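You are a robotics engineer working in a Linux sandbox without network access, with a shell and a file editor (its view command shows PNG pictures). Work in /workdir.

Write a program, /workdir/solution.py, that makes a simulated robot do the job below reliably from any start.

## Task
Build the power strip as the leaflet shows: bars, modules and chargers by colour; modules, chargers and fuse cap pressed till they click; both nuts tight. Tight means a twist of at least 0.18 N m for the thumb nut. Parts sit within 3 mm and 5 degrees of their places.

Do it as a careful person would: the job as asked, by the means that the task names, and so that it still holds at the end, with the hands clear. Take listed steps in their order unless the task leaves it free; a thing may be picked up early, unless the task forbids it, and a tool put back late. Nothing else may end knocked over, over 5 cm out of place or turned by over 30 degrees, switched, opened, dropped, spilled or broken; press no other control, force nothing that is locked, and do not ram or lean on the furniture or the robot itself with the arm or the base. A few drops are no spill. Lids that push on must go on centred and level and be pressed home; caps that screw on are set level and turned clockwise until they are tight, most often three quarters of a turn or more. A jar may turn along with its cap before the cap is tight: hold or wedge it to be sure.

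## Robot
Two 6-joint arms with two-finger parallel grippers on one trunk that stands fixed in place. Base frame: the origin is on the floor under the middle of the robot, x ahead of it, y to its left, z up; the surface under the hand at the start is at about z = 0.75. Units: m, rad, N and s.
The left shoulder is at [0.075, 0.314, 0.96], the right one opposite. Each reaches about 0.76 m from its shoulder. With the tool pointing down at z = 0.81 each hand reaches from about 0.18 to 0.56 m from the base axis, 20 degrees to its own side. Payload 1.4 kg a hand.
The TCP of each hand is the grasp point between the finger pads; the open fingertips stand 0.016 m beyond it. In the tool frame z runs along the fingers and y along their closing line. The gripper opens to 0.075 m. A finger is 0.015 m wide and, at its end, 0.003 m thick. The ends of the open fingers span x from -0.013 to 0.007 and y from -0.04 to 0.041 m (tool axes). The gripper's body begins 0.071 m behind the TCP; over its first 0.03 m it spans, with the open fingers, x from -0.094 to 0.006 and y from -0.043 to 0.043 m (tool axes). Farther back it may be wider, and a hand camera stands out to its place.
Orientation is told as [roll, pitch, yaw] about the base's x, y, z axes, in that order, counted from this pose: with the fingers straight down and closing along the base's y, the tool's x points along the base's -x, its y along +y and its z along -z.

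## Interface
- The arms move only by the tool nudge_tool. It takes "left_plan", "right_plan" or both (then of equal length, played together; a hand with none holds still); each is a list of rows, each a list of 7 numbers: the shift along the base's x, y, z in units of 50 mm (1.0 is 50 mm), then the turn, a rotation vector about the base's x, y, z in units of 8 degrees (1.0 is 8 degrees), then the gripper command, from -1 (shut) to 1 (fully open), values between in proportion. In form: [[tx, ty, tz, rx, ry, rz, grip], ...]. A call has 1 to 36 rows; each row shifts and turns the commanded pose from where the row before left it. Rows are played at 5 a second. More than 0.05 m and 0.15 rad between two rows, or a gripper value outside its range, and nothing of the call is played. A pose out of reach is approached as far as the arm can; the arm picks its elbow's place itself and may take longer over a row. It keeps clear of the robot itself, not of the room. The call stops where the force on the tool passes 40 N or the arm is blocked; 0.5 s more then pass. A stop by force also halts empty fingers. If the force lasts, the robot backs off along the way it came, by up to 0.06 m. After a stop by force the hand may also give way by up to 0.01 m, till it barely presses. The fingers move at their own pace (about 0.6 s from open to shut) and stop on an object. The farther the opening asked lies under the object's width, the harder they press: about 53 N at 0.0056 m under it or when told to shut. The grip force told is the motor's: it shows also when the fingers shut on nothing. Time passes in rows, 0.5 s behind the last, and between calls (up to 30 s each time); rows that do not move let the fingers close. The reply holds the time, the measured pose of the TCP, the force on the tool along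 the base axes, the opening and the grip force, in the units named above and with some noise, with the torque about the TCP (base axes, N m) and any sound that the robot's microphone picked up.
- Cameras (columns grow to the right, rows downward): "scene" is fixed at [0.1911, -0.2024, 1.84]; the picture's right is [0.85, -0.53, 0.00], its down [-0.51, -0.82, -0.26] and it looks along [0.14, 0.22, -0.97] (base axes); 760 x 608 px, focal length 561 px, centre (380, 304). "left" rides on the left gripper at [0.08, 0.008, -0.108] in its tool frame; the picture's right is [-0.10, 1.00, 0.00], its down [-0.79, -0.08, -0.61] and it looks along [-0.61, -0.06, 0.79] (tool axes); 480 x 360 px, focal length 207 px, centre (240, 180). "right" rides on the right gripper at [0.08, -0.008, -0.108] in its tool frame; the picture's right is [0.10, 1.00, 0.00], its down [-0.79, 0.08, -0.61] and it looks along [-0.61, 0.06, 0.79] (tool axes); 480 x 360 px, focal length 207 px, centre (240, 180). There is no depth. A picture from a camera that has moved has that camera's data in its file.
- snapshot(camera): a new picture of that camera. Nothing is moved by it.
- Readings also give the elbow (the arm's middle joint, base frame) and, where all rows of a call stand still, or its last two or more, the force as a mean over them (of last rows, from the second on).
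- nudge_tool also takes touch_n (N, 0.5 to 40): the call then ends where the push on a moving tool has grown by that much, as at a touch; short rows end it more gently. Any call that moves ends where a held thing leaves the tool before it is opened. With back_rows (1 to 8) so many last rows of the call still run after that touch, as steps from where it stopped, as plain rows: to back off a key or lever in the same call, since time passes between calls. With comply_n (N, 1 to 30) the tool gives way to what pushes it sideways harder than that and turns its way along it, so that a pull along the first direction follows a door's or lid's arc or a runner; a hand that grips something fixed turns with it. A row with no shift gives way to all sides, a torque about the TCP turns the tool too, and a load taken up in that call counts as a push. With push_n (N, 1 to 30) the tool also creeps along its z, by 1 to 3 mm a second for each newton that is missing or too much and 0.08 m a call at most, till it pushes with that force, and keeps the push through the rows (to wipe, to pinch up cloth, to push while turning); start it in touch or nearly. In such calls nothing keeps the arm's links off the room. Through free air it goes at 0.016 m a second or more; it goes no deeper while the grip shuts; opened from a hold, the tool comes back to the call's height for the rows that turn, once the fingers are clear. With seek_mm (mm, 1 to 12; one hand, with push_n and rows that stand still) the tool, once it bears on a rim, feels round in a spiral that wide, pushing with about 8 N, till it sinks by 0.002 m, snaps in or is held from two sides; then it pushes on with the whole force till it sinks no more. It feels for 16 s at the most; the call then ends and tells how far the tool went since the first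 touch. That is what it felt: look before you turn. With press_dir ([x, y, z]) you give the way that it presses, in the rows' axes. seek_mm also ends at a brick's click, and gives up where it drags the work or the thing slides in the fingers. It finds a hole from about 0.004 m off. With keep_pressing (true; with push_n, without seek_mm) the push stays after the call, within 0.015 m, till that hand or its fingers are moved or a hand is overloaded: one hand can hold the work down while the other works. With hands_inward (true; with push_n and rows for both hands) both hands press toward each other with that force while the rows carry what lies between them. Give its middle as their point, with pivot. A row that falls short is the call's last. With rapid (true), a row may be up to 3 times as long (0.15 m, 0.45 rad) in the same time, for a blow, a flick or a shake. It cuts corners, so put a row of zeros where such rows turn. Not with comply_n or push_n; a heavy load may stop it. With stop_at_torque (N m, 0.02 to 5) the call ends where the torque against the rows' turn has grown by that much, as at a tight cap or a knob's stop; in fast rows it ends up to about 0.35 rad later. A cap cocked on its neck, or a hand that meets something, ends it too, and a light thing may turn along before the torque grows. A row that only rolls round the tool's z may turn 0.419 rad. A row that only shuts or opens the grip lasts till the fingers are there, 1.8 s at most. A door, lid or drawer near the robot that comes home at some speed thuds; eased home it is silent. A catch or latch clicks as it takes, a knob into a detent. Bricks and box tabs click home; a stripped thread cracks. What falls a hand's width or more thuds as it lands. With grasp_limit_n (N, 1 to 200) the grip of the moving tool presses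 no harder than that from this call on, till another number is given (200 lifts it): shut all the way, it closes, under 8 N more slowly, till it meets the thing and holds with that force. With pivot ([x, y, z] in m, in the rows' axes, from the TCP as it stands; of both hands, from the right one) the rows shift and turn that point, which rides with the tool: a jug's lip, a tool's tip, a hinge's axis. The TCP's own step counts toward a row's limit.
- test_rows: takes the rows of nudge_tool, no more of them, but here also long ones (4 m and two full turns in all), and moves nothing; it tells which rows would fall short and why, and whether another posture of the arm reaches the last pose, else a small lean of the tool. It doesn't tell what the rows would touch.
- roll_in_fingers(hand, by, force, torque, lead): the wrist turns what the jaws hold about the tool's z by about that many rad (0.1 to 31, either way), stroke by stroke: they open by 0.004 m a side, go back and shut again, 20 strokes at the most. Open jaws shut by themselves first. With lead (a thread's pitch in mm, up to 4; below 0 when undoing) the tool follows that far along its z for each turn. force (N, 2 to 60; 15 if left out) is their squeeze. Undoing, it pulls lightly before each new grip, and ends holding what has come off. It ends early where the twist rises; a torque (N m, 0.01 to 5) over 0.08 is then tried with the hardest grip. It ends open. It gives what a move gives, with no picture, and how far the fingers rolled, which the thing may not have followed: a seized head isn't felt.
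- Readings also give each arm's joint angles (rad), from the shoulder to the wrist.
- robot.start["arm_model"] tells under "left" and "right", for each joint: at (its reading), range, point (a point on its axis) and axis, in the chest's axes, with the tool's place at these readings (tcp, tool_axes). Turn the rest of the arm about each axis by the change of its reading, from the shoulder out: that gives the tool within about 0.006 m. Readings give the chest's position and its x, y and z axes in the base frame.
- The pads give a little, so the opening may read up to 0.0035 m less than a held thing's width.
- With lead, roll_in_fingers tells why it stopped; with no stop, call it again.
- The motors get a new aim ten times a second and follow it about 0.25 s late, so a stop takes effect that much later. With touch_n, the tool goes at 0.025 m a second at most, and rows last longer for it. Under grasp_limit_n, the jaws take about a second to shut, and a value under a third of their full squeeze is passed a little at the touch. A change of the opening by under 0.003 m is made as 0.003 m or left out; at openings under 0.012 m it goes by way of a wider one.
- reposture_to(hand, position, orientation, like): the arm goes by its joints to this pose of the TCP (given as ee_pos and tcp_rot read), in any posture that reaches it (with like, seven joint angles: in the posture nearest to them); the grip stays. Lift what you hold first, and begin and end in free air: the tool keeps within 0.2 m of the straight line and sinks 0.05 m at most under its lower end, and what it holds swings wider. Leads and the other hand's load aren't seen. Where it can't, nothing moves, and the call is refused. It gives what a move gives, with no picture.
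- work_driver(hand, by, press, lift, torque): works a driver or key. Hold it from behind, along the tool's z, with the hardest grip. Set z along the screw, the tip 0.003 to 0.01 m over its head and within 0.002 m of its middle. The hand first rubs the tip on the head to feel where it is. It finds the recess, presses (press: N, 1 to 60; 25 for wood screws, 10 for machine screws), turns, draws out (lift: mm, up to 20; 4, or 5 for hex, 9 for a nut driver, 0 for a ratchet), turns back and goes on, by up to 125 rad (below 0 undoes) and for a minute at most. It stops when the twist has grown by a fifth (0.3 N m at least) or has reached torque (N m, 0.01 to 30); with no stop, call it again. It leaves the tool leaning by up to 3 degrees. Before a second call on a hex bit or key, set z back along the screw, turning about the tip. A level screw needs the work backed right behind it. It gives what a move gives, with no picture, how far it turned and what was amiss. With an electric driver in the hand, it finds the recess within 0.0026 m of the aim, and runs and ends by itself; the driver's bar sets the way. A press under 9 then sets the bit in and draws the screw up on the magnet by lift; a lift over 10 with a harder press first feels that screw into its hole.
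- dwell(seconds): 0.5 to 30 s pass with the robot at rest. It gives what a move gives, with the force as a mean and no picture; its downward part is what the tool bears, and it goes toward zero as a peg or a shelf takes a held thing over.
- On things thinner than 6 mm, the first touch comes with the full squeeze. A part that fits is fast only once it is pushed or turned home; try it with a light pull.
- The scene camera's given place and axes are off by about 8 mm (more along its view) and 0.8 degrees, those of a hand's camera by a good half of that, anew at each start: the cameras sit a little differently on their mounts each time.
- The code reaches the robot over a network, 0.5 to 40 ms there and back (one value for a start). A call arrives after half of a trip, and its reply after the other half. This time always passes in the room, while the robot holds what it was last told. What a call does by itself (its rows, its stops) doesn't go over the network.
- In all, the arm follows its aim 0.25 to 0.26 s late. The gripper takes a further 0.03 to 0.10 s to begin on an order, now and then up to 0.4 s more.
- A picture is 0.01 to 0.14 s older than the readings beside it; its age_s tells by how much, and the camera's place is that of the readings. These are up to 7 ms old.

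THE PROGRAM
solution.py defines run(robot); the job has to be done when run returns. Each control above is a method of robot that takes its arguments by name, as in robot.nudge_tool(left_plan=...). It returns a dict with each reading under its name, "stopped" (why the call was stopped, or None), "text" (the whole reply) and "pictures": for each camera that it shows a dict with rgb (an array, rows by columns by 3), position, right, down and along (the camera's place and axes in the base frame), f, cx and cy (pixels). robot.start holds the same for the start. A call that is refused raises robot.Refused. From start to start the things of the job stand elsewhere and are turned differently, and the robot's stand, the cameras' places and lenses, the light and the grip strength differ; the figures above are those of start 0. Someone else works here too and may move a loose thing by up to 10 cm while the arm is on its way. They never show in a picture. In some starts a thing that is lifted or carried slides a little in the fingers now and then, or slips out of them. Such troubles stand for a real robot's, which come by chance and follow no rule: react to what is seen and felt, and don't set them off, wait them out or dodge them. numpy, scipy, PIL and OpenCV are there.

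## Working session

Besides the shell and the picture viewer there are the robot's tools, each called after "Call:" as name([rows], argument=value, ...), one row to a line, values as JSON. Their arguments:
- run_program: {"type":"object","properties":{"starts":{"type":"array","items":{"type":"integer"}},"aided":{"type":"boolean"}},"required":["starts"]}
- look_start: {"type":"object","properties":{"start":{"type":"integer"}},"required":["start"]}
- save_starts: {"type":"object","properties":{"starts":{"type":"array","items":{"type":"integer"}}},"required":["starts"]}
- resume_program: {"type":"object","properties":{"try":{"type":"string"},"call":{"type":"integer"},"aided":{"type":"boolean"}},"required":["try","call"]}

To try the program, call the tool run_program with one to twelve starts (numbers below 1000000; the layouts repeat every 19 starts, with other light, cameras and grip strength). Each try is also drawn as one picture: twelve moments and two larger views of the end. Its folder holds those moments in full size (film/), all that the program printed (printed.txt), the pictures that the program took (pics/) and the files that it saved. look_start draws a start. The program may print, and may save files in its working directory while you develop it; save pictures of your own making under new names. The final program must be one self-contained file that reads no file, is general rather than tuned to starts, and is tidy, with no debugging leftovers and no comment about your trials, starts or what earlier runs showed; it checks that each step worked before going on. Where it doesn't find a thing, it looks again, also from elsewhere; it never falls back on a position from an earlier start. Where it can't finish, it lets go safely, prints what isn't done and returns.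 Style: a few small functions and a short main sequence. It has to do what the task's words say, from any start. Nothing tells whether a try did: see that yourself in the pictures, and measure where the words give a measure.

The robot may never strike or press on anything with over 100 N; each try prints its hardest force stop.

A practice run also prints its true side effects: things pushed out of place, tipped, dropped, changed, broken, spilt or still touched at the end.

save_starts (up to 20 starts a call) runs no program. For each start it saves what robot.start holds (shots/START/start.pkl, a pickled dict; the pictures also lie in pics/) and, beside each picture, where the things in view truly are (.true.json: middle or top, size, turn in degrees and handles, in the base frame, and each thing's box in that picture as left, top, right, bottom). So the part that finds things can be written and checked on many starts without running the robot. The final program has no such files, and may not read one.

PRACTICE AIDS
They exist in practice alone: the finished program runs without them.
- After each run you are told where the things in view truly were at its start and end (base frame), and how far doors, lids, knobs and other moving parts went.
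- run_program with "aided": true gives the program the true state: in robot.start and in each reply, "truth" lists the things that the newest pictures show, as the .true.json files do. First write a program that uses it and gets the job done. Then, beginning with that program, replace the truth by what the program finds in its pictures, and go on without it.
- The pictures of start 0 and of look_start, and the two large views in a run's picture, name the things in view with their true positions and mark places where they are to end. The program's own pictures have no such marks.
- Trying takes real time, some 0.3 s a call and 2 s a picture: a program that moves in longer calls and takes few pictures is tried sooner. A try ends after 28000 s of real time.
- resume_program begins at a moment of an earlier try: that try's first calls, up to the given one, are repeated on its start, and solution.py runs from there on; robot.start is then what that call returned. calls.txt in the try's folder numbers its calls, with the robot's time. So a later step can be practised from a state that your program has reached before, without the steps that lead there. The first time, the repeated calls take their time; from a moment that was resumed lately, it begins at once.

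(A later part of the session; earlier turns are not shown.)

```bash
cd /workdir && cat src/h_find.py src/j_survey.py
```

```text
# ---------------------------------------------------------------- finding things

CELL, BLANK = 2.5 * MM, 0.9
GRID = np.stack(np.meshgrid(0.08 + np.arange(360) * CELL, np.arange(600) * CELL - 0.73, indexing="ij"), -1)


def camera_of(world, view):
    world.recall(view.postures)
    return view.arm.where() @ view.arm.mount


def uncovered(view, scene, margin):
    """A mask of the pixels that lie clear of the scene's shapes."""
    mask = np.ones(view.extent[::-1], np.uint8)
    for shape, T in scene:
        points = apply(T, shape.points)
        pixels = np.int32(view.pixels(points).round())
        for index in np.unique(shape.owner[points[:, 2] > 0.02]):
            cv2.fillConvexPoly(mask, cv2.convexHull(pixels[(shape.owner == index) & (points[:, 2] > 0.02)]), 0)
    return cv2.erode(mask, np.ones((2 * margin + 1,) * 2))


def clarity(world, view, points):
    """Pixels of a grid of points in a view, and how well it shows them."""
    camera = camera_of(world, view)
    if view.free is None:
        free = uncovered(view, [(shape, inv(view.arm.mount) @ T) for shape, T in view.arm.hand()], 8)
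        free[int(0.8 * len(free)):] = 0
        view.free = np.minimum(cv2.distanceTransform(np.pad(free, 1), cv2.DIST_L2, 3)[1:-1, 1:-1] / 20, 1) ** 2
    local = apply(np.float32(inv(camera)), np.float32(points))
    pixels = np.float32(view.pixels(local))
    shown = cv2.remap(view.free, pixels, None, cv2.INTER_LINEAR) * (local[..., 2] > 0.03)
    return pixels, np.float32(shown * np.maximum((camera[2, 3] - points[..., 2]) * 0.25 / (local ** 2).sum(-1), 0) ** 3)


def features(image):
    """Brightness, tint and the strength of sharp edges."""
    slope = np.hypot(*[cv2.Sobel(image[..., 0], -1, k, 1 - k) for k in (0, 1)]) / 4
    return np.dstack([0.6 * (image[..., 0] - BLANK), image[..., 1:] / (image[..., :1] + 0.15), 0.25 * np.tanh(np.maximum(slope - 0.015, 0) * 14)])


def overview(world, views, height, masks=None):
    """The views' features laid onto a level plane; nil where none shows it, and where the masks cover it."""
    points = np.dstack([GRID, np.full(GRID.shape[:2], height)])
    total, weights = 0, 1e-3
    for view in views:
        pixels, weight = clarity(world, view, points)
        open_weight = weight * (cv2.remap(masks[view], pixels, None, cv2.INTER_NEAREST) if masks else 1)
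        total = total + features(cv2.remap(view.image, pixels, None, cv2.INTER_LINEAR)) * open_weight[..., None]
        weights = weights + (0.9 * open_weight + 0.1 * weight)[..., None]
    return total / weights


def stamp(shape, rest, height):
    """How a resting shape shows in an overview, with a rim of table, and a weight for each cell as last channel."""
    reach = int(size(apply(rest, shape.corners)[:, :2]).max() / CELL) + 8
    cells = np.stack(np.meshgrid(*[np.arange(-reach, reach + 0.1, 0.5) * CELL] * 2, indexing="ij"), -1)
    layers = []
    for slope in disc(0.9, 6):
        eye = pose([*slope, height + 1]) @ DOWN
        rays = apply(inv(eye), np.c_[cells.reshape(-1, 2), np.full(cells[..., 0].size, height)])
        hits = [shape.cast(inv(eye) @ rest, some) for some in np.array_split(rays, reach // 3)]
        depth, solid = [np.concatenate(column).reshape(cells.shape[:2]) for column in zip(*hits)]
        level = np.minimum(*[np.abs(depth - np.roll(depth, step, (0, 1))) for step in ENDS]) < 0.1 * MM
        colours = np.where(depth[..., None] < 9, shape.colours[solid] * (0.65 + 0.35 * level[..., None]), BLANK)
        layer = cv2.GaussianBlur(np.float32(np.dstack([colours @ OPPONENT.T, depth < 9])), (0, 0), 0.8)[::2, ::2]
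        layers.append(np.dstack([features(layer[..., :3]), layer[..., 3]]))
    image = np.mean(layers, 0)
    image[..., -1] += cv2.dilate(np.float32(image[..., -1] > 0.4), np.ones((9, 9))) * 0.4
    return image


def likely_poses(world, views, shape, rest, region=True, masks=None):
    """The poses at which the views look most like the resting shape, each after its score."""
    levels = apply(rest, shape.body)[:, 2]
    height = levels.max() - (0.5 if np.ptp(shape.body, axis=0)[1] < 5 * MM else 0.1) * np.ptp(levels)
    image, pattern = overview(world, views, height, masks), stamp(shape, rest, height)
    if np.ptp(shape.colours[0]) > 0.2:
        image[..., ::3] *= 0.25
        pattern[..., ::3] *= 0.25
    middle = len(pattern) // 2
    symmetric = (np.abs(pattern - pattern[::-1, ::-1]).sum((0, 1)) < 0.2 * np.abs(pattern).sum((0, 1)) + 1).all()
    best, best_yaw = np.zeros((2, *image.shape[:2]), np.float32)
    spectra = fft.rfft2(np.roll([*cv2.split(image), (image ** 2).sum(2)], middle, (1, 2)))
    for yaw in np.arange(0, 180 if symmetric else 360, np.clip(300 / middle - 2.5, 2, 15)):
        spin = cv2.getRotationMatrix2D((middle, middle), yaw, 1)
        *wanted, weight = [cv2.warpAffine(channel, spin, channel.shape) for channel in cv2.split(pattern)]
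        weight /= weight.sum()
        tint = (wanted * weight).sum((1, 2), keepdims=True)
        means = fft.irfft2(spectra * fft.rfft2(weight, best.shape).conj())
        match = fft.irfft2((spectra[:-1] * fft.rfft2((wanted - tint) * weight, best.shape).conj()).sum(0))
        scatter = means[-1] - (means[:-1] ** 2).sum(0) + (weight * (wanted - tint) ** 2).sum()
        score = 2 * match / (scatter + ((means[:-1] - tint) ** 2).sum(0)) * region
        best_yaw[score > best], best = yaw, np.maximum(best, score)
    peaks = np.argwhere((best > 0) & (best == cv2.dilate(best, np.ones((9, 9)))))
    peaks = peaks[np.argsort(-best[tuple(peaks.T)])[:20]]
    return [(best[i, j], pose([*GRID[i, j], 0]) @ turned(Z, best_yaw[i, j]) @ rest) for i, j in peaks]


def lying(shape, axes=np.eye(4), height=0.0):
    """The pose of a shape so turned that rests this many millimetres over the table."""
    return pose(Z * (TABLE + height * MM - apply(axes, shape.corners)[:, 2].min())) @ axes


def lying_doubt(part, mm, degrees, askew=1):
    return doubt((mm, mm, 0.4 + 0.4 * askew), (1.5 * askew, 0.4 * askew, degrees / 4) if part.long else (0.6 * askew, 0.6 * askew, degrees))


def usual_rests(part):
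    upright = np.eye(4)
    ways = {"chassis": [(upright, 2)], "deck": [(upright, 12)], "plate": [(upright, 12)], "fuse": [(upright, 3)],
            "bar": [(upright, 1.5), (turned(X, 90), 0)], "charger": [(upright, 4), (turned(Y, 90), 0)]}
    return [lying(part.shape, *way) for way in ways.get(part.kind, [(upright, 0)])]


def fallen_rests(part):
    """The further ways in which a part may come to lie once it has been moved."""
    flat, side, end = (np.eye(4), 0), (turned(X, 90), 0), (turned(Y, 90), 0)
    ways = {"bar": [(turned(X, 90), 8)], "deck": [flat], "plate": [flat], "charger": [side], "module": [side, end], "block": [side, end],
            "nut": [(turned(Y, 90) @ turned(Z, 22.5), 0)]}
    return [lying(part.shape, *way) for way in ways.get(part.kind, [end])]


def best_views(world, views, part):
    corners = apply(part.where(), part.shape.corners)
    return sorted(views, key=lambda view: -(clarity(world, view, corners[None])[1] ** 0.2).mean())


def agreement(world, views, part, count):
    """Fits a part to the views that show it best, and tells how well its edges and colours are borne out."""
    views, shares, votes = best_views(world, views, part)[:count + 2], [], [np.zeros((0, 2))]
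    for view in views:
        world.recall(view.postures)
        share = world.see(view.arm, view, part)
        shares += [] if share is None else [share]
        if len(shares) == count or (len(shares) >= 2 and max(shares) < 0.35):
            break
    for view in views if sum(shares) > 0.5 else []:
        camera = camera_of(world, view)
        votes.append(colour_votes(view, part.shape, inv(camera) @ part.where(), world.scene(camera, part)))
    return sum(shares) / max(len(shares), min(2, len(views))) * colour_fit(np.vstack(votes))


def overlaps(world, part, T):
    middle, margin = apply(T, part.shape.body.mean(0)), np.ptp(part.shape.body, axis=0).min() / 3
    inner = [(apply(inv(other.where()), middle), other.shape.body) for other in world.parts if other is not part]
    return any(((point > body.min(0) - margin) & (point < body.max(0) + margin)).all() for point, body in inner)


def settle_on(world, views, part, guesses, record=0.5):
    """Puts a part where the best of the guesses, each a pose and its doubt, leads; it counts as not found if none fits the views."""
    world.forget(part)
    before = best = world.saved()
    for T, spread in guesses:
        world.restore(before)
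        world.put(part, None, T, spread)
        share = agreement(world, views, part, 4) - 0.01 * (spread[4] / DEG - 0.6)
        note("guess", part.name, T[:3, 3] * 1e3, T[2, :3], share)  #D
        if share > record:
            record, best = share, world.saved()
    world.restore(best)
    return part in world.parts


def unknown(world, views, margin=1):
    return {view: uncovered(view, world.scene(camera_of(world, view)), margin) for view in views}


def guesses_in(world, views, part, rests, region, spread):
    """Guesses at where a part lies in one of these ways."""
    masks, poses = unknown(world, views), []
    for rest in rests:
        found = [guess for guess in likely_poses(world, views, part.shape, rest, region, masks) if not overlaps(world, part, guess[1])]
        poses += [T for score, T in found[:5] if score > found[0][0] - 0.15]
        note("discover", part.name, [round(float(g[0]), 2) for g in found[:5]])  #D
    return [(other, spread) for T in poses for other in lookalikes(part, T)]


def lookalikes(part, T):
    """A pose, and those that are easily mistaken for it."""
    if part.kind == "bar" and (T[2, 2] > 0.5 or T[2, 3] < TABLE + 3 * MM):
        return [pose([*T[:2, 3], 0]) @ turned(Z, heading(T[:3, 0])) @ rest for rest in usual_rests(part)]
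    yaws = (0,) if part.long else (0, 180) if T[2, 2] < 0.5 else (0, 90) if part.kind == "module" else (0,)
    middle = pose(apply(T, part.shape.body.mean(0)))
    return [middle @ turned(Z, yaw) @ inv(middle) @ T for yaw in yaws]


def find_leaflet(world, views, leaflet):
    """Adds the leaflet, which stands behind the work, as an obstacle."""
    foot, behind = SHAPES["leaflet foot"], GRID[..., 0] - max(part.where()[0, 3] for part in world.parts if part.long)
    for score, T in likely_poses(world, views, foot, lying(foot), (behind > 0.03) & (behind < 0.22), unknown(world, views, 4))[:1]:
        note("discover", "leaflet", [round(float(score), 2)])  #D
        world.put(leaflet, None, T @ turned(Z, 0 if T[0, 0] > 0 else 180) @ shifted(-4), doubt(1, 1))


def beside(chassis):
    """The cells where parts may lie: not far in front of the chassis, where the table ends."""
    return GRID[..., 0] > chassis.where()[0, 3] - 0.21


# ---------------------------------------------------------------- looking around

# Where the left hand looks from (x, y, z, yaw, pitch); the right hand mirrors it.
LOOKOUTS = [(0.29, 0.46, 0.93, 0, -6), (0.43, 0.46, 0.93, 10, 6), (0.55, 0.42, 0.93, 10, 20), (0.53, 0.22, 0.93, 0, 14),
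            (0.41, 0.29, 0.93, 0, 0), (0.29, 0.26, 0.93, 0, -6), (0.32, 0.08, 0.94, 0, -4), (0.46, 0.08, 0.94, -10, 10)]
PARKED = (0.26, 0.48, 0.95, 20, 0)
KIT = ["deck", "face plate", "red module", "blue module", "green module", "black module", "grey module",
       "end block", "end block", "brown bar", "green bar", "blue bar", "fuse cap", "leaflet", "thumb nut", "thumb nut",
       "white module", "red charger", "blue charger", "charger holder", "fuse holder", "fuse", "white charger"]
RANDOM = np.random.default_rng(0)


def lookout(arm, x, y, z, yaw, pitch):
    return hand_pose([x, arm.side * y, z], arm.side * yaw, pitch)


def other_lookouts():
    return LOOKOUTS + RANDOM.uniform(-1, 1, (len(LOOKOUTS), 5)) * (0.02, 0.03, 0.02, 20, 0) - (0, 0, 0.01, 0, 0)


def find_chassis(rig, arm, views):
    """Finds the chassis in one arm's views, which also measures that arm's errors."""
    world, chassis = rig.world, rig.chassis
    for view in views[::-1]:
        before = world.saved()
        for _, T in likely_poses(world, [view], chassis.shape, *usual_rests(chassis))[:1]:
            if chassis not in world.parts:
                world.put(chassis, None, T, doubt((50, 50, 0.1), (0.02, 0.02, 20)))
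            world.hint(arm, chassis, T, doubt(7, 4))
            if (world.see(arm, view, chassis) or 0) > 0.55 and agreement(world, [v for v in views if v is not view], chassis, 9) > 0.6:
                return True
        world.restore(before)
    return False


def survey(rig, arm, places):
    """Looks over one half of the table, and measures the hand camera's place and the arm's errors on the way."""
    views = []
    for place, opening in zip(places, [OPEN, 0.055, 0.035, 0.015] * 2):
        arm.opening = opening
        rig.swing(arm, lookout(arm, *place), rest=2)
        views.append((rig.view(arm), arm.width))
    arm.mount, views = fit_mount(views, arm.mount)[0], [view for view, _ in views]
    with rig.world.looking_back():
        if not find_chassis(rig, arm, views):
            raise Trouble("the chassis was not found")
    (x, y), share = rig.chassis.where()[:2, 3], 1
    for ahead, aside, *rest in ((-0.03, 0.10, 0.88, -80, 10), (-0.05, 0.02, 0.90, -130, 5), (-0.03, 0.12, 0.88, 45, 5)):
        T = lookout(arm, min(x + ahead, 0.47), max(y * arm.side + aside, 0.06), *rest)
        if joint_room(arm.joints_for(T)) > 0:
            rig.swing(arm, T, rest=2)
            views.append(rig.view(arm))
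            share = rig.world.see(arm, views[-1], rig.chassis) or share
    if share < 0.5:
        raise Trouble("the chassis is not where it was")
    rig.swing(arm, lookout(arm, *PARKED))
    return views


def holder_guesses(world):
    """Where the chargers' holder may be, to judge by those that stand in it."""
    standing = [part.where() for part in world.parts if part.kind == "charger" and part.where()[2, 2] > 0.9]
    return [pose([*T[:2, 3], TABLE]) @ turned(Z, heading(T[:3, 0])) @ shifted(x) for T in standing for x in (-58, 0, 58)]


def identify(rig, views, part, region=True):
    """Finds a part of the kit in the views."""
    world, region = rig.world, beside(rig.chassis) & region
    with world.looking_back():
        if part.name == "leaflet":
            return find_leaflet(world, views, part)
        if part.name == "charger holder" and settle_on(world, views, part, zip(holder_guesses(world), repeat(lying_doubt(part, 4, 15)))):
            return True
        if part.name == "fuse" and len(part.failed) % 2 == 0:
            holder = rig.kit[KIT.index("fuse holder")]
            if holder in world.parts and not part.failed or identify(rig, views, holder, region):
                world.put(part, holder, shifted(z=3), doubt(0.3, 1))
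            return part in world.parts
        world.forget(part)
        guesses = guesses_in(world, views, part, usual_rests(part), region, lying_doubt(part, 6, 10))
        if part.failed:
            guesses += guesses_in(world, views, part, fallen_rests(part), region, lying_doubt(part, 6, 10, 6))
        return settle_on(world, views, part, guesses)


def take_stock(rig):
    """Measures both arms and finds the parts of the kit."""
    places = other_lookouts() if rig.kit else LOOKOUTS
    rig.world.restore(rig.blank)
    rig.kit = [rig.world.add(name) for name in KIT]
    for arm in rig.arms:
        rig.swing(arm, lookout(arm, *PARKED))
    views = [view for arm in rig.arms for view in survey(rig, arm, places)]
    for part in rig.kit * 2:
        if part not in rig.world.parts:
            identify(rig, views, part)
    rig.spots = [part.where()[:2, 3] for part in rig.world.parts if part.kind in ("module", "block")]
```

Call:
run_program(starts=[77,79,81,83,85,86,87,90,92,93], aided=true)

```text
start 77: the program ran to its end; ended at 2263 s after 1740 calls; force stops 0; side effects: none; picture: runs/034_start77/film.png
truly, at the start (base frame, m): strip chassis middle [0.538, -0.029, 0.784], turned -87.0 degrees; brown bus bar middle [0.646, 0.162, 0.761], turned -87.0 degrees; green bus bar middle [0.679, 0.164, 0.761], turned -87.0 degrees; blue bus bar middle [0.613, 0.16, 0.761], turned -87.0 degrees; module deck middle [0.669, -0.192, 0.766], turned -91.0 degrees; face plate middle [0.398, -0.034, 0.764], turned -84.0 degrees; end block middle [0.415, -0.278, 0.76], turned 153.0 degrees; end block middle [0.659, -0.435, 0.76], turned -161.0 degrees; cartridge fuse middle [0.548, 0.307, 0.769], turned -87.0 degrees; fuse module middle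 [0.436, 0.306, 0.766], turned -79.0 degrees; lamp module middle [0.477, 0.236, 0.765], turned -167.0 degrees; white socket module middle [0.453, 0.374, 0.764], turned -83.0 degrees; red socket module middle [0.546, 0.254, 0.764], turned -78.0 degrees; blue socket module middle [0.385, 0.213, 0.764], turned -64.0 degrees; usb module middle [0.531, 0.388, 0.764], turned -131.0 degrees; thumb nut middle [0.573, -0.317, 0.758], turned -107.0 degrees
truly, at the end (base frame, m): strip chassis middle [0.538, -0.028, 0.784], turned -87.0 degrees; brown bus bar middle [0.526, -0.028, 0.766], turned -87.0 degrees; module deck middle [0.538, -0.029, 0.782], turned -87.0 degrees; face plate middle [0.538, -0.029, 0.805], turned -87.0 degrees; end block middle [0.529, 0.143, 0.793], turned 93.0 degrees; end block middle [0.546, -0.201, 0.793], turned -88.0 degrees; fuse module middle [0.531, 0.096, 0.799], turned -87.0 degrees; lamp module middle [0.534, 0.046, 0.799], turned 93.0 degrees; white socket module middle [0.537, -0.004, 0.797], turned 93.0 degrees; red socket module middle [0.539, -0.054, 0.797], turned -86.0 degrees; blue socket module middle [0.542, -0.104, 0.797], turned -87.0 degrees; usb module middle [0.545, -0.154, 0.797], turned -87.0 degrees; thumb nut middle [0.529, 0.143, 0.815], turned -45.0 degrees; thumb nut middle [0.546, -0.2, 0.815], turned -126.0 degrees; fuse cap middle [0.531, 0.096, 0.823], turned 170.0 degrees; white test charger middle [0.537, -0.004, 0.825], turned -87.0 degrees
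brown bar: it does not go in
fuse cap: the arm was stopped
blue charger: it is not where it was
left 0 []

start 79: the program ran to its end; ended at 554 s after 446 calls; force stops 0; side effects: none; picture: runs/034_start79/film.png
truly, at the start (base frame, m): strip chassis middle [0.438, 0.021, 0.784], turned -87.0 degrees; brown bus bar middle [0.546, 0.212, 0.761], turned -87.0 degrees; green bus bar middle [0.61, 0.211, 0.751], turned -87.0 degrees; blue bus bar middle [0.513, 0.21, 0.761], turned -87.0 degrees; module deck middle [0.567, -0.182, 0.766], turned -87.0 degrees; face plate middle [0.303, 0.011, 0.764], turned -85.0 degrees; end block middle [0.323, -0.413, 0.76], turned -152.0 degrees; end block middle [0.485, -0.289, 0.76], turned -168.0 degrees; cartridge fuse middle [0.448, 0.357, 0.769], turned -87.0 degrees; fuse module middle [0.372, 0.393, 0.766], turned -97.0 degrees; lamp module middle [0.371, 0.267, 0.765], turned -87.0 degrees; white socket module middle [0.275, 0.397, 0.764], turned 56.0 degrees; red socket module middle [0.443, 0.289, 0.764], turned -91.0 degrees; blue socket module middle [0.3, 0.26, 0.764], turned -51.0 degrees; usb module middle [0.449, 0.505, 0.764], turned 151.0 degrees; thumb nut middle [0.349, -0.251, 0.758], turned 94.0 degrees
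truly, at the end (base frame, m): strip chassis middle [0.438, 0.021, 0.784], turned -87.0 degrees; brown bus bar middle [0.419, 0.02, 0.767], turned -87.0 degrees; module deck middle [0.437, 0.022, 0.782], turned -87.0 degrees; face plate middle [0.303, 0.011, 0.764], turned -85.0 degrees; end block middle [0.323, -0.413, 0.76], turned -152.0 degrees; end block middle [0.485, -0.289, 0.76], turned -168.0 degrees; cartridge fuse middle [0.448, 0.357, 0.769], turned -87.0 degrees; fuse module middle [0.431, 0.147, 0.799], turned -87.0 degrees; lamp module middle [0.433, 0.097, 0.799], turned -88.0 degrees; white socket module middle [0.281, 0.393, 0.764], turned 56.0 degrees; red socket module middle [0.443, 0.289, 0.764], turned -91.0 degrees; blue socket module middle [0.3, 0.26, 0.764], turned -51.0 degrees; usb module middle [0.449, 0.505, 0.764], turned 151.0 degrees; thumb nut middle [0.349, -0.251, 0.758], turned 94.0 degrees; thumb nut middle [0.345, -0.304, 0.758], turned 135.0 degrees; fuse cap middle [0.276, 0.482, 0.762], turned 150.0 degrees
white module: the hand cannot get there
white module: the hand cannot get there
white module: the hand cannot get there
white module: the hand cannot get there
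white module: the hand cannot get there
white module: the hand cannot get there
left 14 white module

start 81: the program ran to its end; ended at 287 s after 226 calls; force stops 0; side effects: none; picture: runs/034_start81/film.png
truly, at the start (base frame, m): strip chassis middle [0.538, -0.079, 0.784], turned -87.0 degrees; brown bus bar middle [0.646, 0.112, 0.761], turned -87.0 degrees; green bus bar middle [0.679, 0.114, 0.761], turned -87.0 degrees; blue bus bar middle [0.613, 0.11, 0.761], turned -87.0 degrees; module deck middle [0.673, -0.248, 0.766], turned -88.0 degrees; face plate middle [0.423, -0.085, 0.764], turned -87.0 degrees; end block middle [0.402, -0.357, 0.76], turned -92.0 degrees; end block middle [0.398, -0.433, 0.76], turned 42.0 degrees; cartridge fuse middle [0.548, 0.257, 0.769], turned -87.0 degrees; fuse module middle [0.496, 0.29, 0.766], turned -111.0 degrees; lamp module middle [0.473, 0.183, 0.765], turned -71.0 degrees; white socket module middle [0.397, 0.284, 0.764], turned 43.0 degrees; red socket module middle [0.547, 0.161, 0.764], turned 5.0 degrees; blue socket module middle [0.397, 0.194, 0.764], turned -111.0 degrees; usb module middle [0.4, 0.362, 0.764], turned -99.0 degrees; thumb nut middle [0.663, -0.521, 0.758], turned 106.0 degrees
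truly, at the end (base frame, m): strip chassis middle [0.538, -0.079, 0.784], turned -87.0 degrees; brown bus bar middle [0.519, -0.081, 0.767], turned -87.0 degrees; green bus bar middle [0.538, -0.078, 0.767], turned -87.0 degrees; blue bus bar middle [0.557, -0.077, 0.767], turned -87.0 degrees; module deck middle [0.673, -0.248, 0.766], turned -88.0 degrees; face plate middle [0.423, -0.085, 0.764], turned -87.0 degrees; end block middle [0.402, -0.357, 0.76], turned -92.0 degrees; end block middle [0.398, -0.433, 0.76], turned 42.0 degrees; cartridge fuse middle [0.548, 0.257, 0.769], turned -87.0 degrees; fuse module middle [0.496, 0.29, 0.766], turned -111.0 degrees; lamp module middle [0.473, 0.183, 0.765], turned -71.0 degrees; white socket module middle [0.397, 0.284, 0.764], turned 43.0 degrees; red socket module middle [0.547, 0.161, 0.764], turned 5.0 degrees; blue socket module middle [0.397, 0.194, 0.764], turned -111.0 degrees; usb module middle [0.4, 0.362, 0.764], turned -99.0 degrees; thumb nut middle [0.663, -0.521, 0.758], turned 106.0 degrees
blue bar: the fingers did not close on it
deck: no hand can bring it to its place
deck: no hand can bring it to its place
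deck: no hand can bring it to its place
deck: no hand can bring it to its place
deck: no hand can bring it to its place
deck: no hand can bring it to its place
left 17 deck

start 83: the program ran to its end; ended at 377 s after 213 calls; force stops 0; side effects: none; picture: runs/034_start83/film.png
truly, at the start (base frame, m): strip chassis middle [0.329, 0.059, 0.784], turned 95.0 degrees; brown bus bar middle [0.446, 0.262, 0.761], turned -87.0 degrees; green bus bar middle [0.508, 0.271, 0.751], turned -84.0 degrees; blue bus bar middle [0.413, 0.26, 0.761], turned -87.0 degrees; module deck middle [0.468, -0.128, 0.766], turned -90.0 degrees; face plate middle [0.205, 0.063, 0.764], turned -84.0 degrees; end block middle [0.411, -0.397, 0.76], turned 22.0 degrees; end block middle [0.33, -0.439, 0.76], turned -177.0 degrees; cartridge fuse middle [0.348, 0.407, 0.769], turned -87.0 degrees; fuse module middle [0.279, 0.428, 0.766], turned -88.0 degrees; lamp module middle [0.287, 0.339, 0.765], turned -89.0 degrees; white socket module middle [0.184, 0.451, 0.764], turned -32.0 degrees; red socket module middle [0.35, 0.302, 0.764], turned 4.0 degrees; blue socket module middle [0.189, 0.339, 0.764], turned -72.0 degrees; usb module middle [0.416, 0.461, 0.764], turned -100.0 degrees; thumb nut middle [0.381, -0.219, 0.758], turned -110.0 degrees
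truly, at the end (base frame, m): strip chassis middle [0.329, 0.059, 0.784], turned 95.0 degrees; brown bus bar middle [0.348, 0.06, 0.767], turned -85.0 degrees; green bus bar middle [0.5, 0.27, 0.751], turned -87.0 degrees; blue bus bar middle [0.413, 0.26, 0.761], turned -87.0 degrees; module deck middle [0.468, -0.128, 0.766], turned -90.0 degrees; face plate middle [0.205, 0.063, 0.764], turned -84.0 degrees; end block middle [0.411, -0.397, 0.76], turned 22.0 degrees; end block middle [0.33, -0.439, 0.76], turned -177.0 degrees; cartridge fuse middle [0.348, 0.407, 0.769], turned -87.0 degrees; fuse module middle [0.279, 0.428, 0.766], turned -88.0 degrees; lamp module middle [0.287, 0.339, 0.765], turned -89.0 degrees; white socket module middle [0.184, 0.451, 0.764], turned -32.0 degrees; red socket module middle [0.35, 0.302, 0.764], turned 4.0 degrees; blue socket module middle [0.189, 0.339, 0.764], turned -72.0 degrees; usb module middle [0.416, 0.461, 0.764], turned -100.0 degrees; thumb nut middle [0.381, -0.219, 0.758], turned -110.0 degrees
green bar: the arm was stopped
green bar: the arm was stopped
green bar: the arm was stopped
green bar: the arm was stopped
green bar: the arm was stopped
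green bar: the arm was stopped
left 19 green bar

start 85: the program ran to its end; ended at 1731 s after 1150 calls; force stops 11, the hardest at 56 N; side effects: rail fuse cap is still touched; picture: runs/034_start85/film.png
truly, at the start (base frame, m): strip chassis middle [0.476, 0.035, 0.784], turned -87.0 degrees; brown bus bar middle [0.596, 0.212, 0.761], turned -87.0 degrees; green bus bar middle [0.636, 0.21, 0.761], turned -87.0 degrees; blue bus bar middle [0.563, 0.21, 0.761], turned -87.0 degrees; module deck middle [0.624, -0.187, 0.766], turned -91.0 degrees; face plate middle [0.373, 0.015, 0.764], turned -87.0 degrees; end block middle [0.377, -0.221, 0.76], turned -59.0 degrees; end block middle [0.372, -0.405, 0.76], turned -64.0 degrees; cartridge fuse middle [0.498, 0.357, 0.769], turned -87.0 degrees; fuse module middle [0.387, 0.356, 0.766], turned -93.0 degrees; lamp module middle [0.425, 0.292, 0.765], turned -88.0 degrees; white socket module middle [0.442, 0.433, 0.764], turned 121.0 degrees; red socket module middle [0.505, 0.311, 0.765], turned 74.0 degrees; blue socket module middle [0.355, 0.273, 0.764], turned -95.0 degrees; usb module middle [0.573, 0.496, 0.764], turned 81.0 degrees; thumb nut middle [0.542, -0.282, 0.758], turned 87.0 degrees
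truly, at the end (base frame, m): strip chassis middle [0.443, 0.105, 0.784], turned -80.0 degrees; brown bus bar middle [0.425, 0.1, 0.767], turned -80.0 degrees; module deck middle [0.443, 0.104, 0.782], turned -80.0 degrees; face plate middle [0.443, 0.104, 0.805], turned -80.0 degrees; end block middle [0.413, 0.274, 0.793], turned -80.0 degrees; end block middle [0.473, -0.065, 0.793], turned 99.0 degrees; fuse module middle [0.421, 0.227, 0.804], turned -80.0 degrees; lamp module middle [0.43, 0.178, 0.799], turned -80.0 degrees; white socket module middle [0.439, 0.128, 0.797], turned 100.0 degrees; red socket module middle [0.447, 0.079, 0.797], turned -79.0 degrees; blue socket module middle [0.456, 0.03, 0.797], turned 100.0 degrees; usb module middle [0.465, -0.019, 0.797], turned -80.0 degrees; thumb nut middle [0.413, 0.274, 0.815], turned 94.0 degrees; thumb nut middle [0.473, -0.065, 0.815], turned 168.0 degrees; fuse cap middle [0.42, 0.233, 0.827], turned 67.0 degrees; white test charger middle [0.473, -0.373, 0.784], turned -87.0 degrees
fuse cap: the arm was stopped
fuse cap: the arm was stopped
fuse cap: the arm was stopped
fuse cap: the arm was stopped
fuse cap: the arm was stopped
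fuse cap: the arm was stopped
hands: the hand cannot get there
hands: the arm was stopped
hands: the arm was stopped
hands: the arm was stopped
hands: the arm was stopped
hands: the arm was stopped
left 4 fuse cap

start 86: the program ran to its end; ended at 217 s after 125 calls; force stops 0; side effects: none; picture: runs/034_start86/film.png
truly, at the start (base frame, m): strip chassis middle [0.488, 0.121, 0.784], turned -87.0 degrees; brown bus bar middle [0.596, 0.312, 0.761], turned -87.0 degrees; green bus bar middle [0.678, 0.267, 0.759], turned -99.0 degrees; blue bus bar middle [0.563, 0.31, 0.761], turned -87.0 degrees; module deck middle [0.622, -0.085, 0.766], turned -90.0 degrees; face plate middle [0.372, 0.109, 0.764], turned -86.0 degrees; end block middle [0.389, -0.133, 0.76], turned -92.0 degrees; end block middle [0.39, -0.351, 0.76], turned -104.0 degrees; fuse module middle [0.435, 0.49, 0.766], turned -44.0 degrees; lamp module middle [0.412, 0.399, 0.765], turned -67.0 degrees; white socket module middle [0.337, 0.458, 0.764], turned -25.0 degrees; red socket module middle [0.51, 0.398, 0.764], turned 1.0 degrees; blue socket module middle [0.341, 0.384, 0.764], turned -90.0 degrees; usb module middle [0.331, 0.593, 0.764], turned -124.0 degrees; thumb nut middle [0.463, -0.107, 0.758], turned -19.0 degrees; thumb nut middle [0.337, -0.23, 0.758], turned -62.0 degrees
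truly, at the end (base frame, m): strip chassis middle [0.488, 0.121, 0.784], turned -87.0 degrees; brown bus bar middle [0.469, 0.119, 0.767], turned 93.0 degrees; green bus bar middle [0.693, 0.265, 0.751], turned -99.0 degrees; blue bus bar middle [0.563, 0.31, 0.761], turned -87.0 degrees; module deck middle [0.622, -0.085, 0.766], turned -90.0 degrees; face plate middle [0.372, 0.109, 0.764], turned -86.0 degrees; end block middle [0.389, -0.133, 0.76], turned -92.0 degrees; end block middle [0.39, -0.351, 0.76], turned -104.0 degrees; fuse module middle [0.435, 0.49, 0.766], turned -44.0 degrees; lamp module middle [0.412, 0.399, 0.765], turned -67.0 degrees; white socket module middle [0.337, 0.458, 0.764], turned -25.0 degrees; red socket module middle [0.51, 0.398, 0.764], turned 1.0 degrees; blue socket module middle [0.341, 0.384, 0.764], turned -90.0 degrees; usb module middle [0.331, 0.593, 0.764], turned -124.0 degrees; thumb nut middle [0.463, -0.107, 0.758], turned -19.0 degrees; thumb nut middle [0.337, -0.23, 0.758], turned -62.0 degrees
green bar: the fingers did not close on it
green bar: it is not where it was
green bar: no hand can bring it to its place
green bar: no hand can bring it to its place
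green bar: no hand can bring it to its place
green bar: no hand can bring it to its place
left 19 green bar

start 87: the program ran to its end; ended at 1607 s after 1169 calls; force stops 1, the hardest at 47 N; side effects: none; picture: runs/034_start87/film.png
truly, at the start (base frame, m): strip chassis middle [0.488, -0.029, 0.784], turned -87.0 degrees; brown bus bar middle [0.68, 0.112, 0.759], turned -88.0 degrees; green bus bar middle [0.629, 0.165, 0.761], turned -80.0 degrees; blue bus bar middle [0.563, 0.16, 0.761], turned -87.0 degrees; module deck middle [0.616, -0.274, 0.766], turned -84.0 degrees; face plate middle [0.347, -0.028, 0.764], turned -84.0 degrees; end block middle [0.368, -0.294, 0.76], turned -134.0 degrees; end block middle [0.424, -0.548, 0.76], turned -125.0 degrees; cartridge fuse middle [0.498, 0.307, 0.769], turned -87.0 degrees; fuse module middle [0.436, 0.329, 0.766], turned -80.0 degrees; lamp module middle [0.403, 0.233, 0.765], turned -87.0 degrees; white socket module middle [0.337, 0.323, 0.764], turned -88.0 degrees; red socket module middle [0.487, 0.21, 0.764], turned -87.0 degrees; blue socket module middle [0.34, 0.212, 0.764], turned -82.0 degrees; usb module middle [0.503, 0.438, 0.764], turned -11.0 degrees; thumb nut middle [0.526, -0.317, 0.758], turned -160.0 degrees
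truly, at the end (base frame, m): strip chassis middle [0.488, -0.029, 0.784], turned -87.0 degrees; brown bus bar middle [0.469, -0.03, 0.767], turned -87.0 degrees; module deck middle [0.488, -0.029, 0.782], turned -87.0 degrees; face plate middle [0.488, -0.029, 0.805], turned -87.0 degrees; end block middle [0.479, 0.143, 0.793], turned -88.0 degrees; end block middle [0.496, -0.201, 0.793], turned -87.0 degrees; cartridge fuse middle [0.482, 0.095, 0.815], turned -101.0 degrees; fuse module middle [0.481, 0.095, 0.799], turned -87.0 degrees; lamp module middle [0.484, 0.046, 0.799], turned -87.0 degrees; white socket module middle [0.486, -0.004, 0.797], turned -88.0 degrees; red socket module middle [0.489, -0.054, 0.797], turned -87.0 degrees; blue socket module middle [0.491, -0.104, 0.797], turned -87.0 degrees; usb module middle [0.494, -0.154, 0.797], turned -87.0 degrees; thumb nut middle [0.496, -0.201, 0.815], turned -172.0 degrees; thumb nut middle [0.479, 0.143, 0.815], turned -126.0 degrees; fuse cap middle [0.346, 0.405, 0.762], turned -137.0 degrees
fuse: it does not sit in its place
fuse: no hand can bring it to its place
fuse: no hand can bring it to its place
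fuse: no hand can bring it to its place
fuse: no hand can bring it to its place
fuse: no hand can bring it to its place
left 5 fuse

start 90: the program ran to its end; ended at 1860 s after 1279 calls; force stops 0; side effects: none; picture: runs/034_start90/film.png
truly, at the start (base frame, m): strip chassis middle [0.438, -0.079, 0.784], turned -87.0 degrees; brown bus bar middle [0.546, 0.112, 0.761], turned -87.0 degrees; green bus bar middle [0.6, 0.087, 0.76], turned -95.0 degrees; blue bus bar middle [0.513, 0.11, 0.761], turned -87.0 degrees; module deck middle [0.582, -0.284, 0.766], turned -89.0 degrees; face plate middle [0.309, -0.13, 0.764], turned -86.0 degrees; end block middle [0.333, -0.42, 0.76], turned -42.0 degrees; end block middle [0.325, -0.551, 0.76], turned 32.0 degrees; cartridge fuse middle [0.448, 0.257, 0.769], turned -87.0 degrees; fuse module middle [0.306, 0.227, 0.766], turned -67.0 degrees; lamp module middle [0.385, 0.21, 0.765], turned -106.0 degrees; white socket module middle [0.292, 0.324, 0.764], turned 56.0 degrees; red socket module middle [0.452, 0.178, 0.764], turned 2.0 degrees; blue socket module middle [0.299, 0.116, 0.764], turned -112.0 degrees; usb module middle [0.42, 0.343, 0.764], turned -43.0 degrees; thumb nut middle [0.516, -0.558, 0.758], turned -10.0 degrees
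truly, at the end (base frame, m): strip chassis middle [0.437, -0.078, 0.784], turned -87.0 degrees; brown bus bar middle [0.418, -0.079, 0.767], turned -87.0 degrees; module deck middle [0.437, -0.079, 0.782], turned -87.0 degrees; face plate middle [0.437, -0.078, 0.805], turned -87.0 degrees; end block middle [0.427, 0.093, 0.793], turned 93.0 degrees; end block middle [0.445, -0.249, 0.793], turned 93.0 degrees; fuse module middle [0.43, 0.046, 0.799], turned -87.0 degrees; lamp module middle [0.433, -0.004, 0.799], turned 93.0 degrees; white socket module middle [0.436, -0.054, 0.797], turned -87.0 degrees; red socket module middle [0.438, -0.104, 0.797], turned -87.0 degrees; blue socket module middle [0.441, -0.153, 0.797], turned -87.0 degrees; usb module middle [0.443, -0.203, 0.797], turned -87.0 degrees; thumb nut middle [0.446, -0.25, 0.815], turned 84.0 degrees; thumb nut middle [0.428, 0.093, 0.815], turned 49.0 degrees; fuse cap middle [0.43, 0.046, 0.823], turned -75.0 degrees; white test charger middle [0.436, -0.054, 0.825], turned -87.0 degrees
left 0 []

start 92: the program ran to its end; ended at 2056 s after 1457 calls; force stops 0; side effects: none; picture: runs/034_start92/film.png
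truly, at the start (base frame, m): strip chassis middle [0.48, 0.046, 0.784], turned -87.0 degrees; brown bus bar middle [0.596, 0.262, 0.761], turned -87.0 degrees; green bus bar middle [0.629, 0.264, 0.761], turned -87.0 degrees; blue bus bar middle [0.563, 0.26, 0.761], turned -87.0 degrees; module deck middle [0.617, -0.132, 0.766], turned -87.0 degrees; face plate middle [0.373, 0.065, 0.764], turned -87.0 degrees; end block middle [0.367, -0.322, 0.76], turned 156.0 degrees; end block middle [0.367, -0.172, 0.76], turned -96.0 degrees; cartridge fuse middle [0.498, 0.407, 0.769], turned -87.0 degrees; fuse module middle [0.401, 0.388, 0.766], turned -90.0 degrees; lamp module middle [0.43, 0.3, 0.765], turned -89.0 degrees; white socket module middle [0.323, 0.412, 0.764], turned 2.0 degrees; red socket module middle [0.498, 0.316, 0.764], turned -75.0 degrees; blue socket module middle [0.317, 0.34, 0.764], turned -87.0 degrees; usb module middle [0.406, 0.49, 0.764], turned -85.0 degrees; thumb nut middle [0.619, -0.378, 0.758], turned -70.0 degrees
truly, at the end (base frame, m): strip chassis middle [0.48, 0.045, 0.784], turned -88.0 degrees; module deck middle [0.48, 0.045, 0.782], turned -88.0 degrees; face plate middle [0.48, 0.045, 0.805], turned -87.0 degrees; end block middle [0.488, -0.127, 0.793], turned -88.0 degrees; end block middle [0.474, 0.217, 0.793], turned -87.0 degrees; fuse module middle [0.475, 0.17, 0.799], turned -88.0 degrees; lamp module middle [0.477, 0.12, 0.799], turned -87.0 degrees; white socket module middle [0.479, 0.07, 0.797], turned -87.0 degrees; red socket module middle [0.481, 0.02, 0.797], turned -87.0 degrees; blue socket module middle [0.483, -0.03, 0.797], turned 92.0 degrees; usb module middle [0.485, -0.08, 0.797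], turned 92.0 degrees; thumb nut middle [0.488, -0.126, 0.815], turned -68.0 degrees; thumb nut middle [0.473, 0.217, 0.815], turned -135.0 degrees; fuse cap middle [0.475, 0.17, 0.823], turned 165.0 degrees; white test charger middle [0.479, 0.069, 0.825], turned -88.0 degrees; red test charger middle [0.481, 0.02, 0.825], turned 92.0 degrees
face plate: it does not go in
left 0 []

start 93: the program ran to its end; ended at 1585 s after 1132 calls; force stops 0; side effects: none; picture: runs/034_start93/film.png
truly, at the start (base frame, m): strip chassis middle [0.388, -0.079, 0.784], turned -87.0 degrees; brown bus bar middle [0.496, 0.112, 0.761], turned -87.0 degrees; green bus bar middle [0.559, 0.079, 0.759], turned -94.0 degrees; blue bus bar middle [0.463, 0.11, 0.761], turned -87.0 degrees; module deck middle [0.516, -0.287, 0.766], turned -87.0 degrees; face plate middle [0.249, -0.086, 0.764], turned -84.0 degrees; end block middle [0.28, -0.406, 0.76], turned 104.0 degrees; end block middle [0.276, -0.544, 0.76], turned -1.0 degrees; cartridge fuse middle [0.398, 0.257, 0.769], turned -87.0 degrees; fuse module middle [0.44, 0.312, 0.766], turned 102.0 degrees; lamp module middle [0.328, 0.181, 0.765], turned -77.0 degrees; white socket module middle [0.224, 0.311, 0.764], turned 91.0 degrees; red socket module middle [0.395, 0.176, 0.764], turned -84.0 degrees; blue socket module middle [0.254, 0.187, 0.764], turned -97.0 degrees; usb module middle [0.25, 0.382, 0.764], turned 140.0 degrees; thumb nut middle [0.719, -0.216, 0.758], turned 177.0 degrees
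truly, at the end (base frame, m): strip chassis middle [0.388, -0.079, 0.784], turned -87.0 degrees; brown bus bar middle [0.369, -0.08, 0.767], turned -87.0 degrees; module deck middle [0.388, -0.079, 0.782], turned -87.0 degrees; face plate middle [0.388, -0.078, 0.805], turned -87.0 degrees; end block middle [0.378, 0.092, 0.793], turned -86.0 degrees; end block middle [0.396, -0.25, 0.793], turned 92.0 degrees; cartridge fuse middle [0.382, 0.046, 0.815], turned -117.0 degrees; fuse module middle [0.381, 0.046, 0.799], turned 93.0 degrees; lamp module middle [0.384, -0.004, 0.799], turned -87.0 degrees; white socket module middle [0.386, -0.054, 0.797], turned -87.0 degrees; red socket module middle [0.389, -0.104, 0.797], turned -87.0 degrees; blue socket module middle [0.392, -0.154, 0.797], turned -87.0 degrees; usb module middle [0.394, -0.204, 0.797], turned 92.0 degrees; thumb nut middle [0.379, 0.093, 0.815], turned 177.0 degrees; thumb nut middle [0.396, -0.25, 0.815], turned -169.0 degrees; fuse cap middle [0.338, 0.282, 0.762], turned -137.0 degrees
fuse: it does not sit in its place
fuse: no hand can bring it to its place
fuse: no hand can bring it to its place
fuse: no hand can bring it to its place
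fuse: no hand can bring it to its place
fuse: no hand can bring it to its place
left 5 fuse
```

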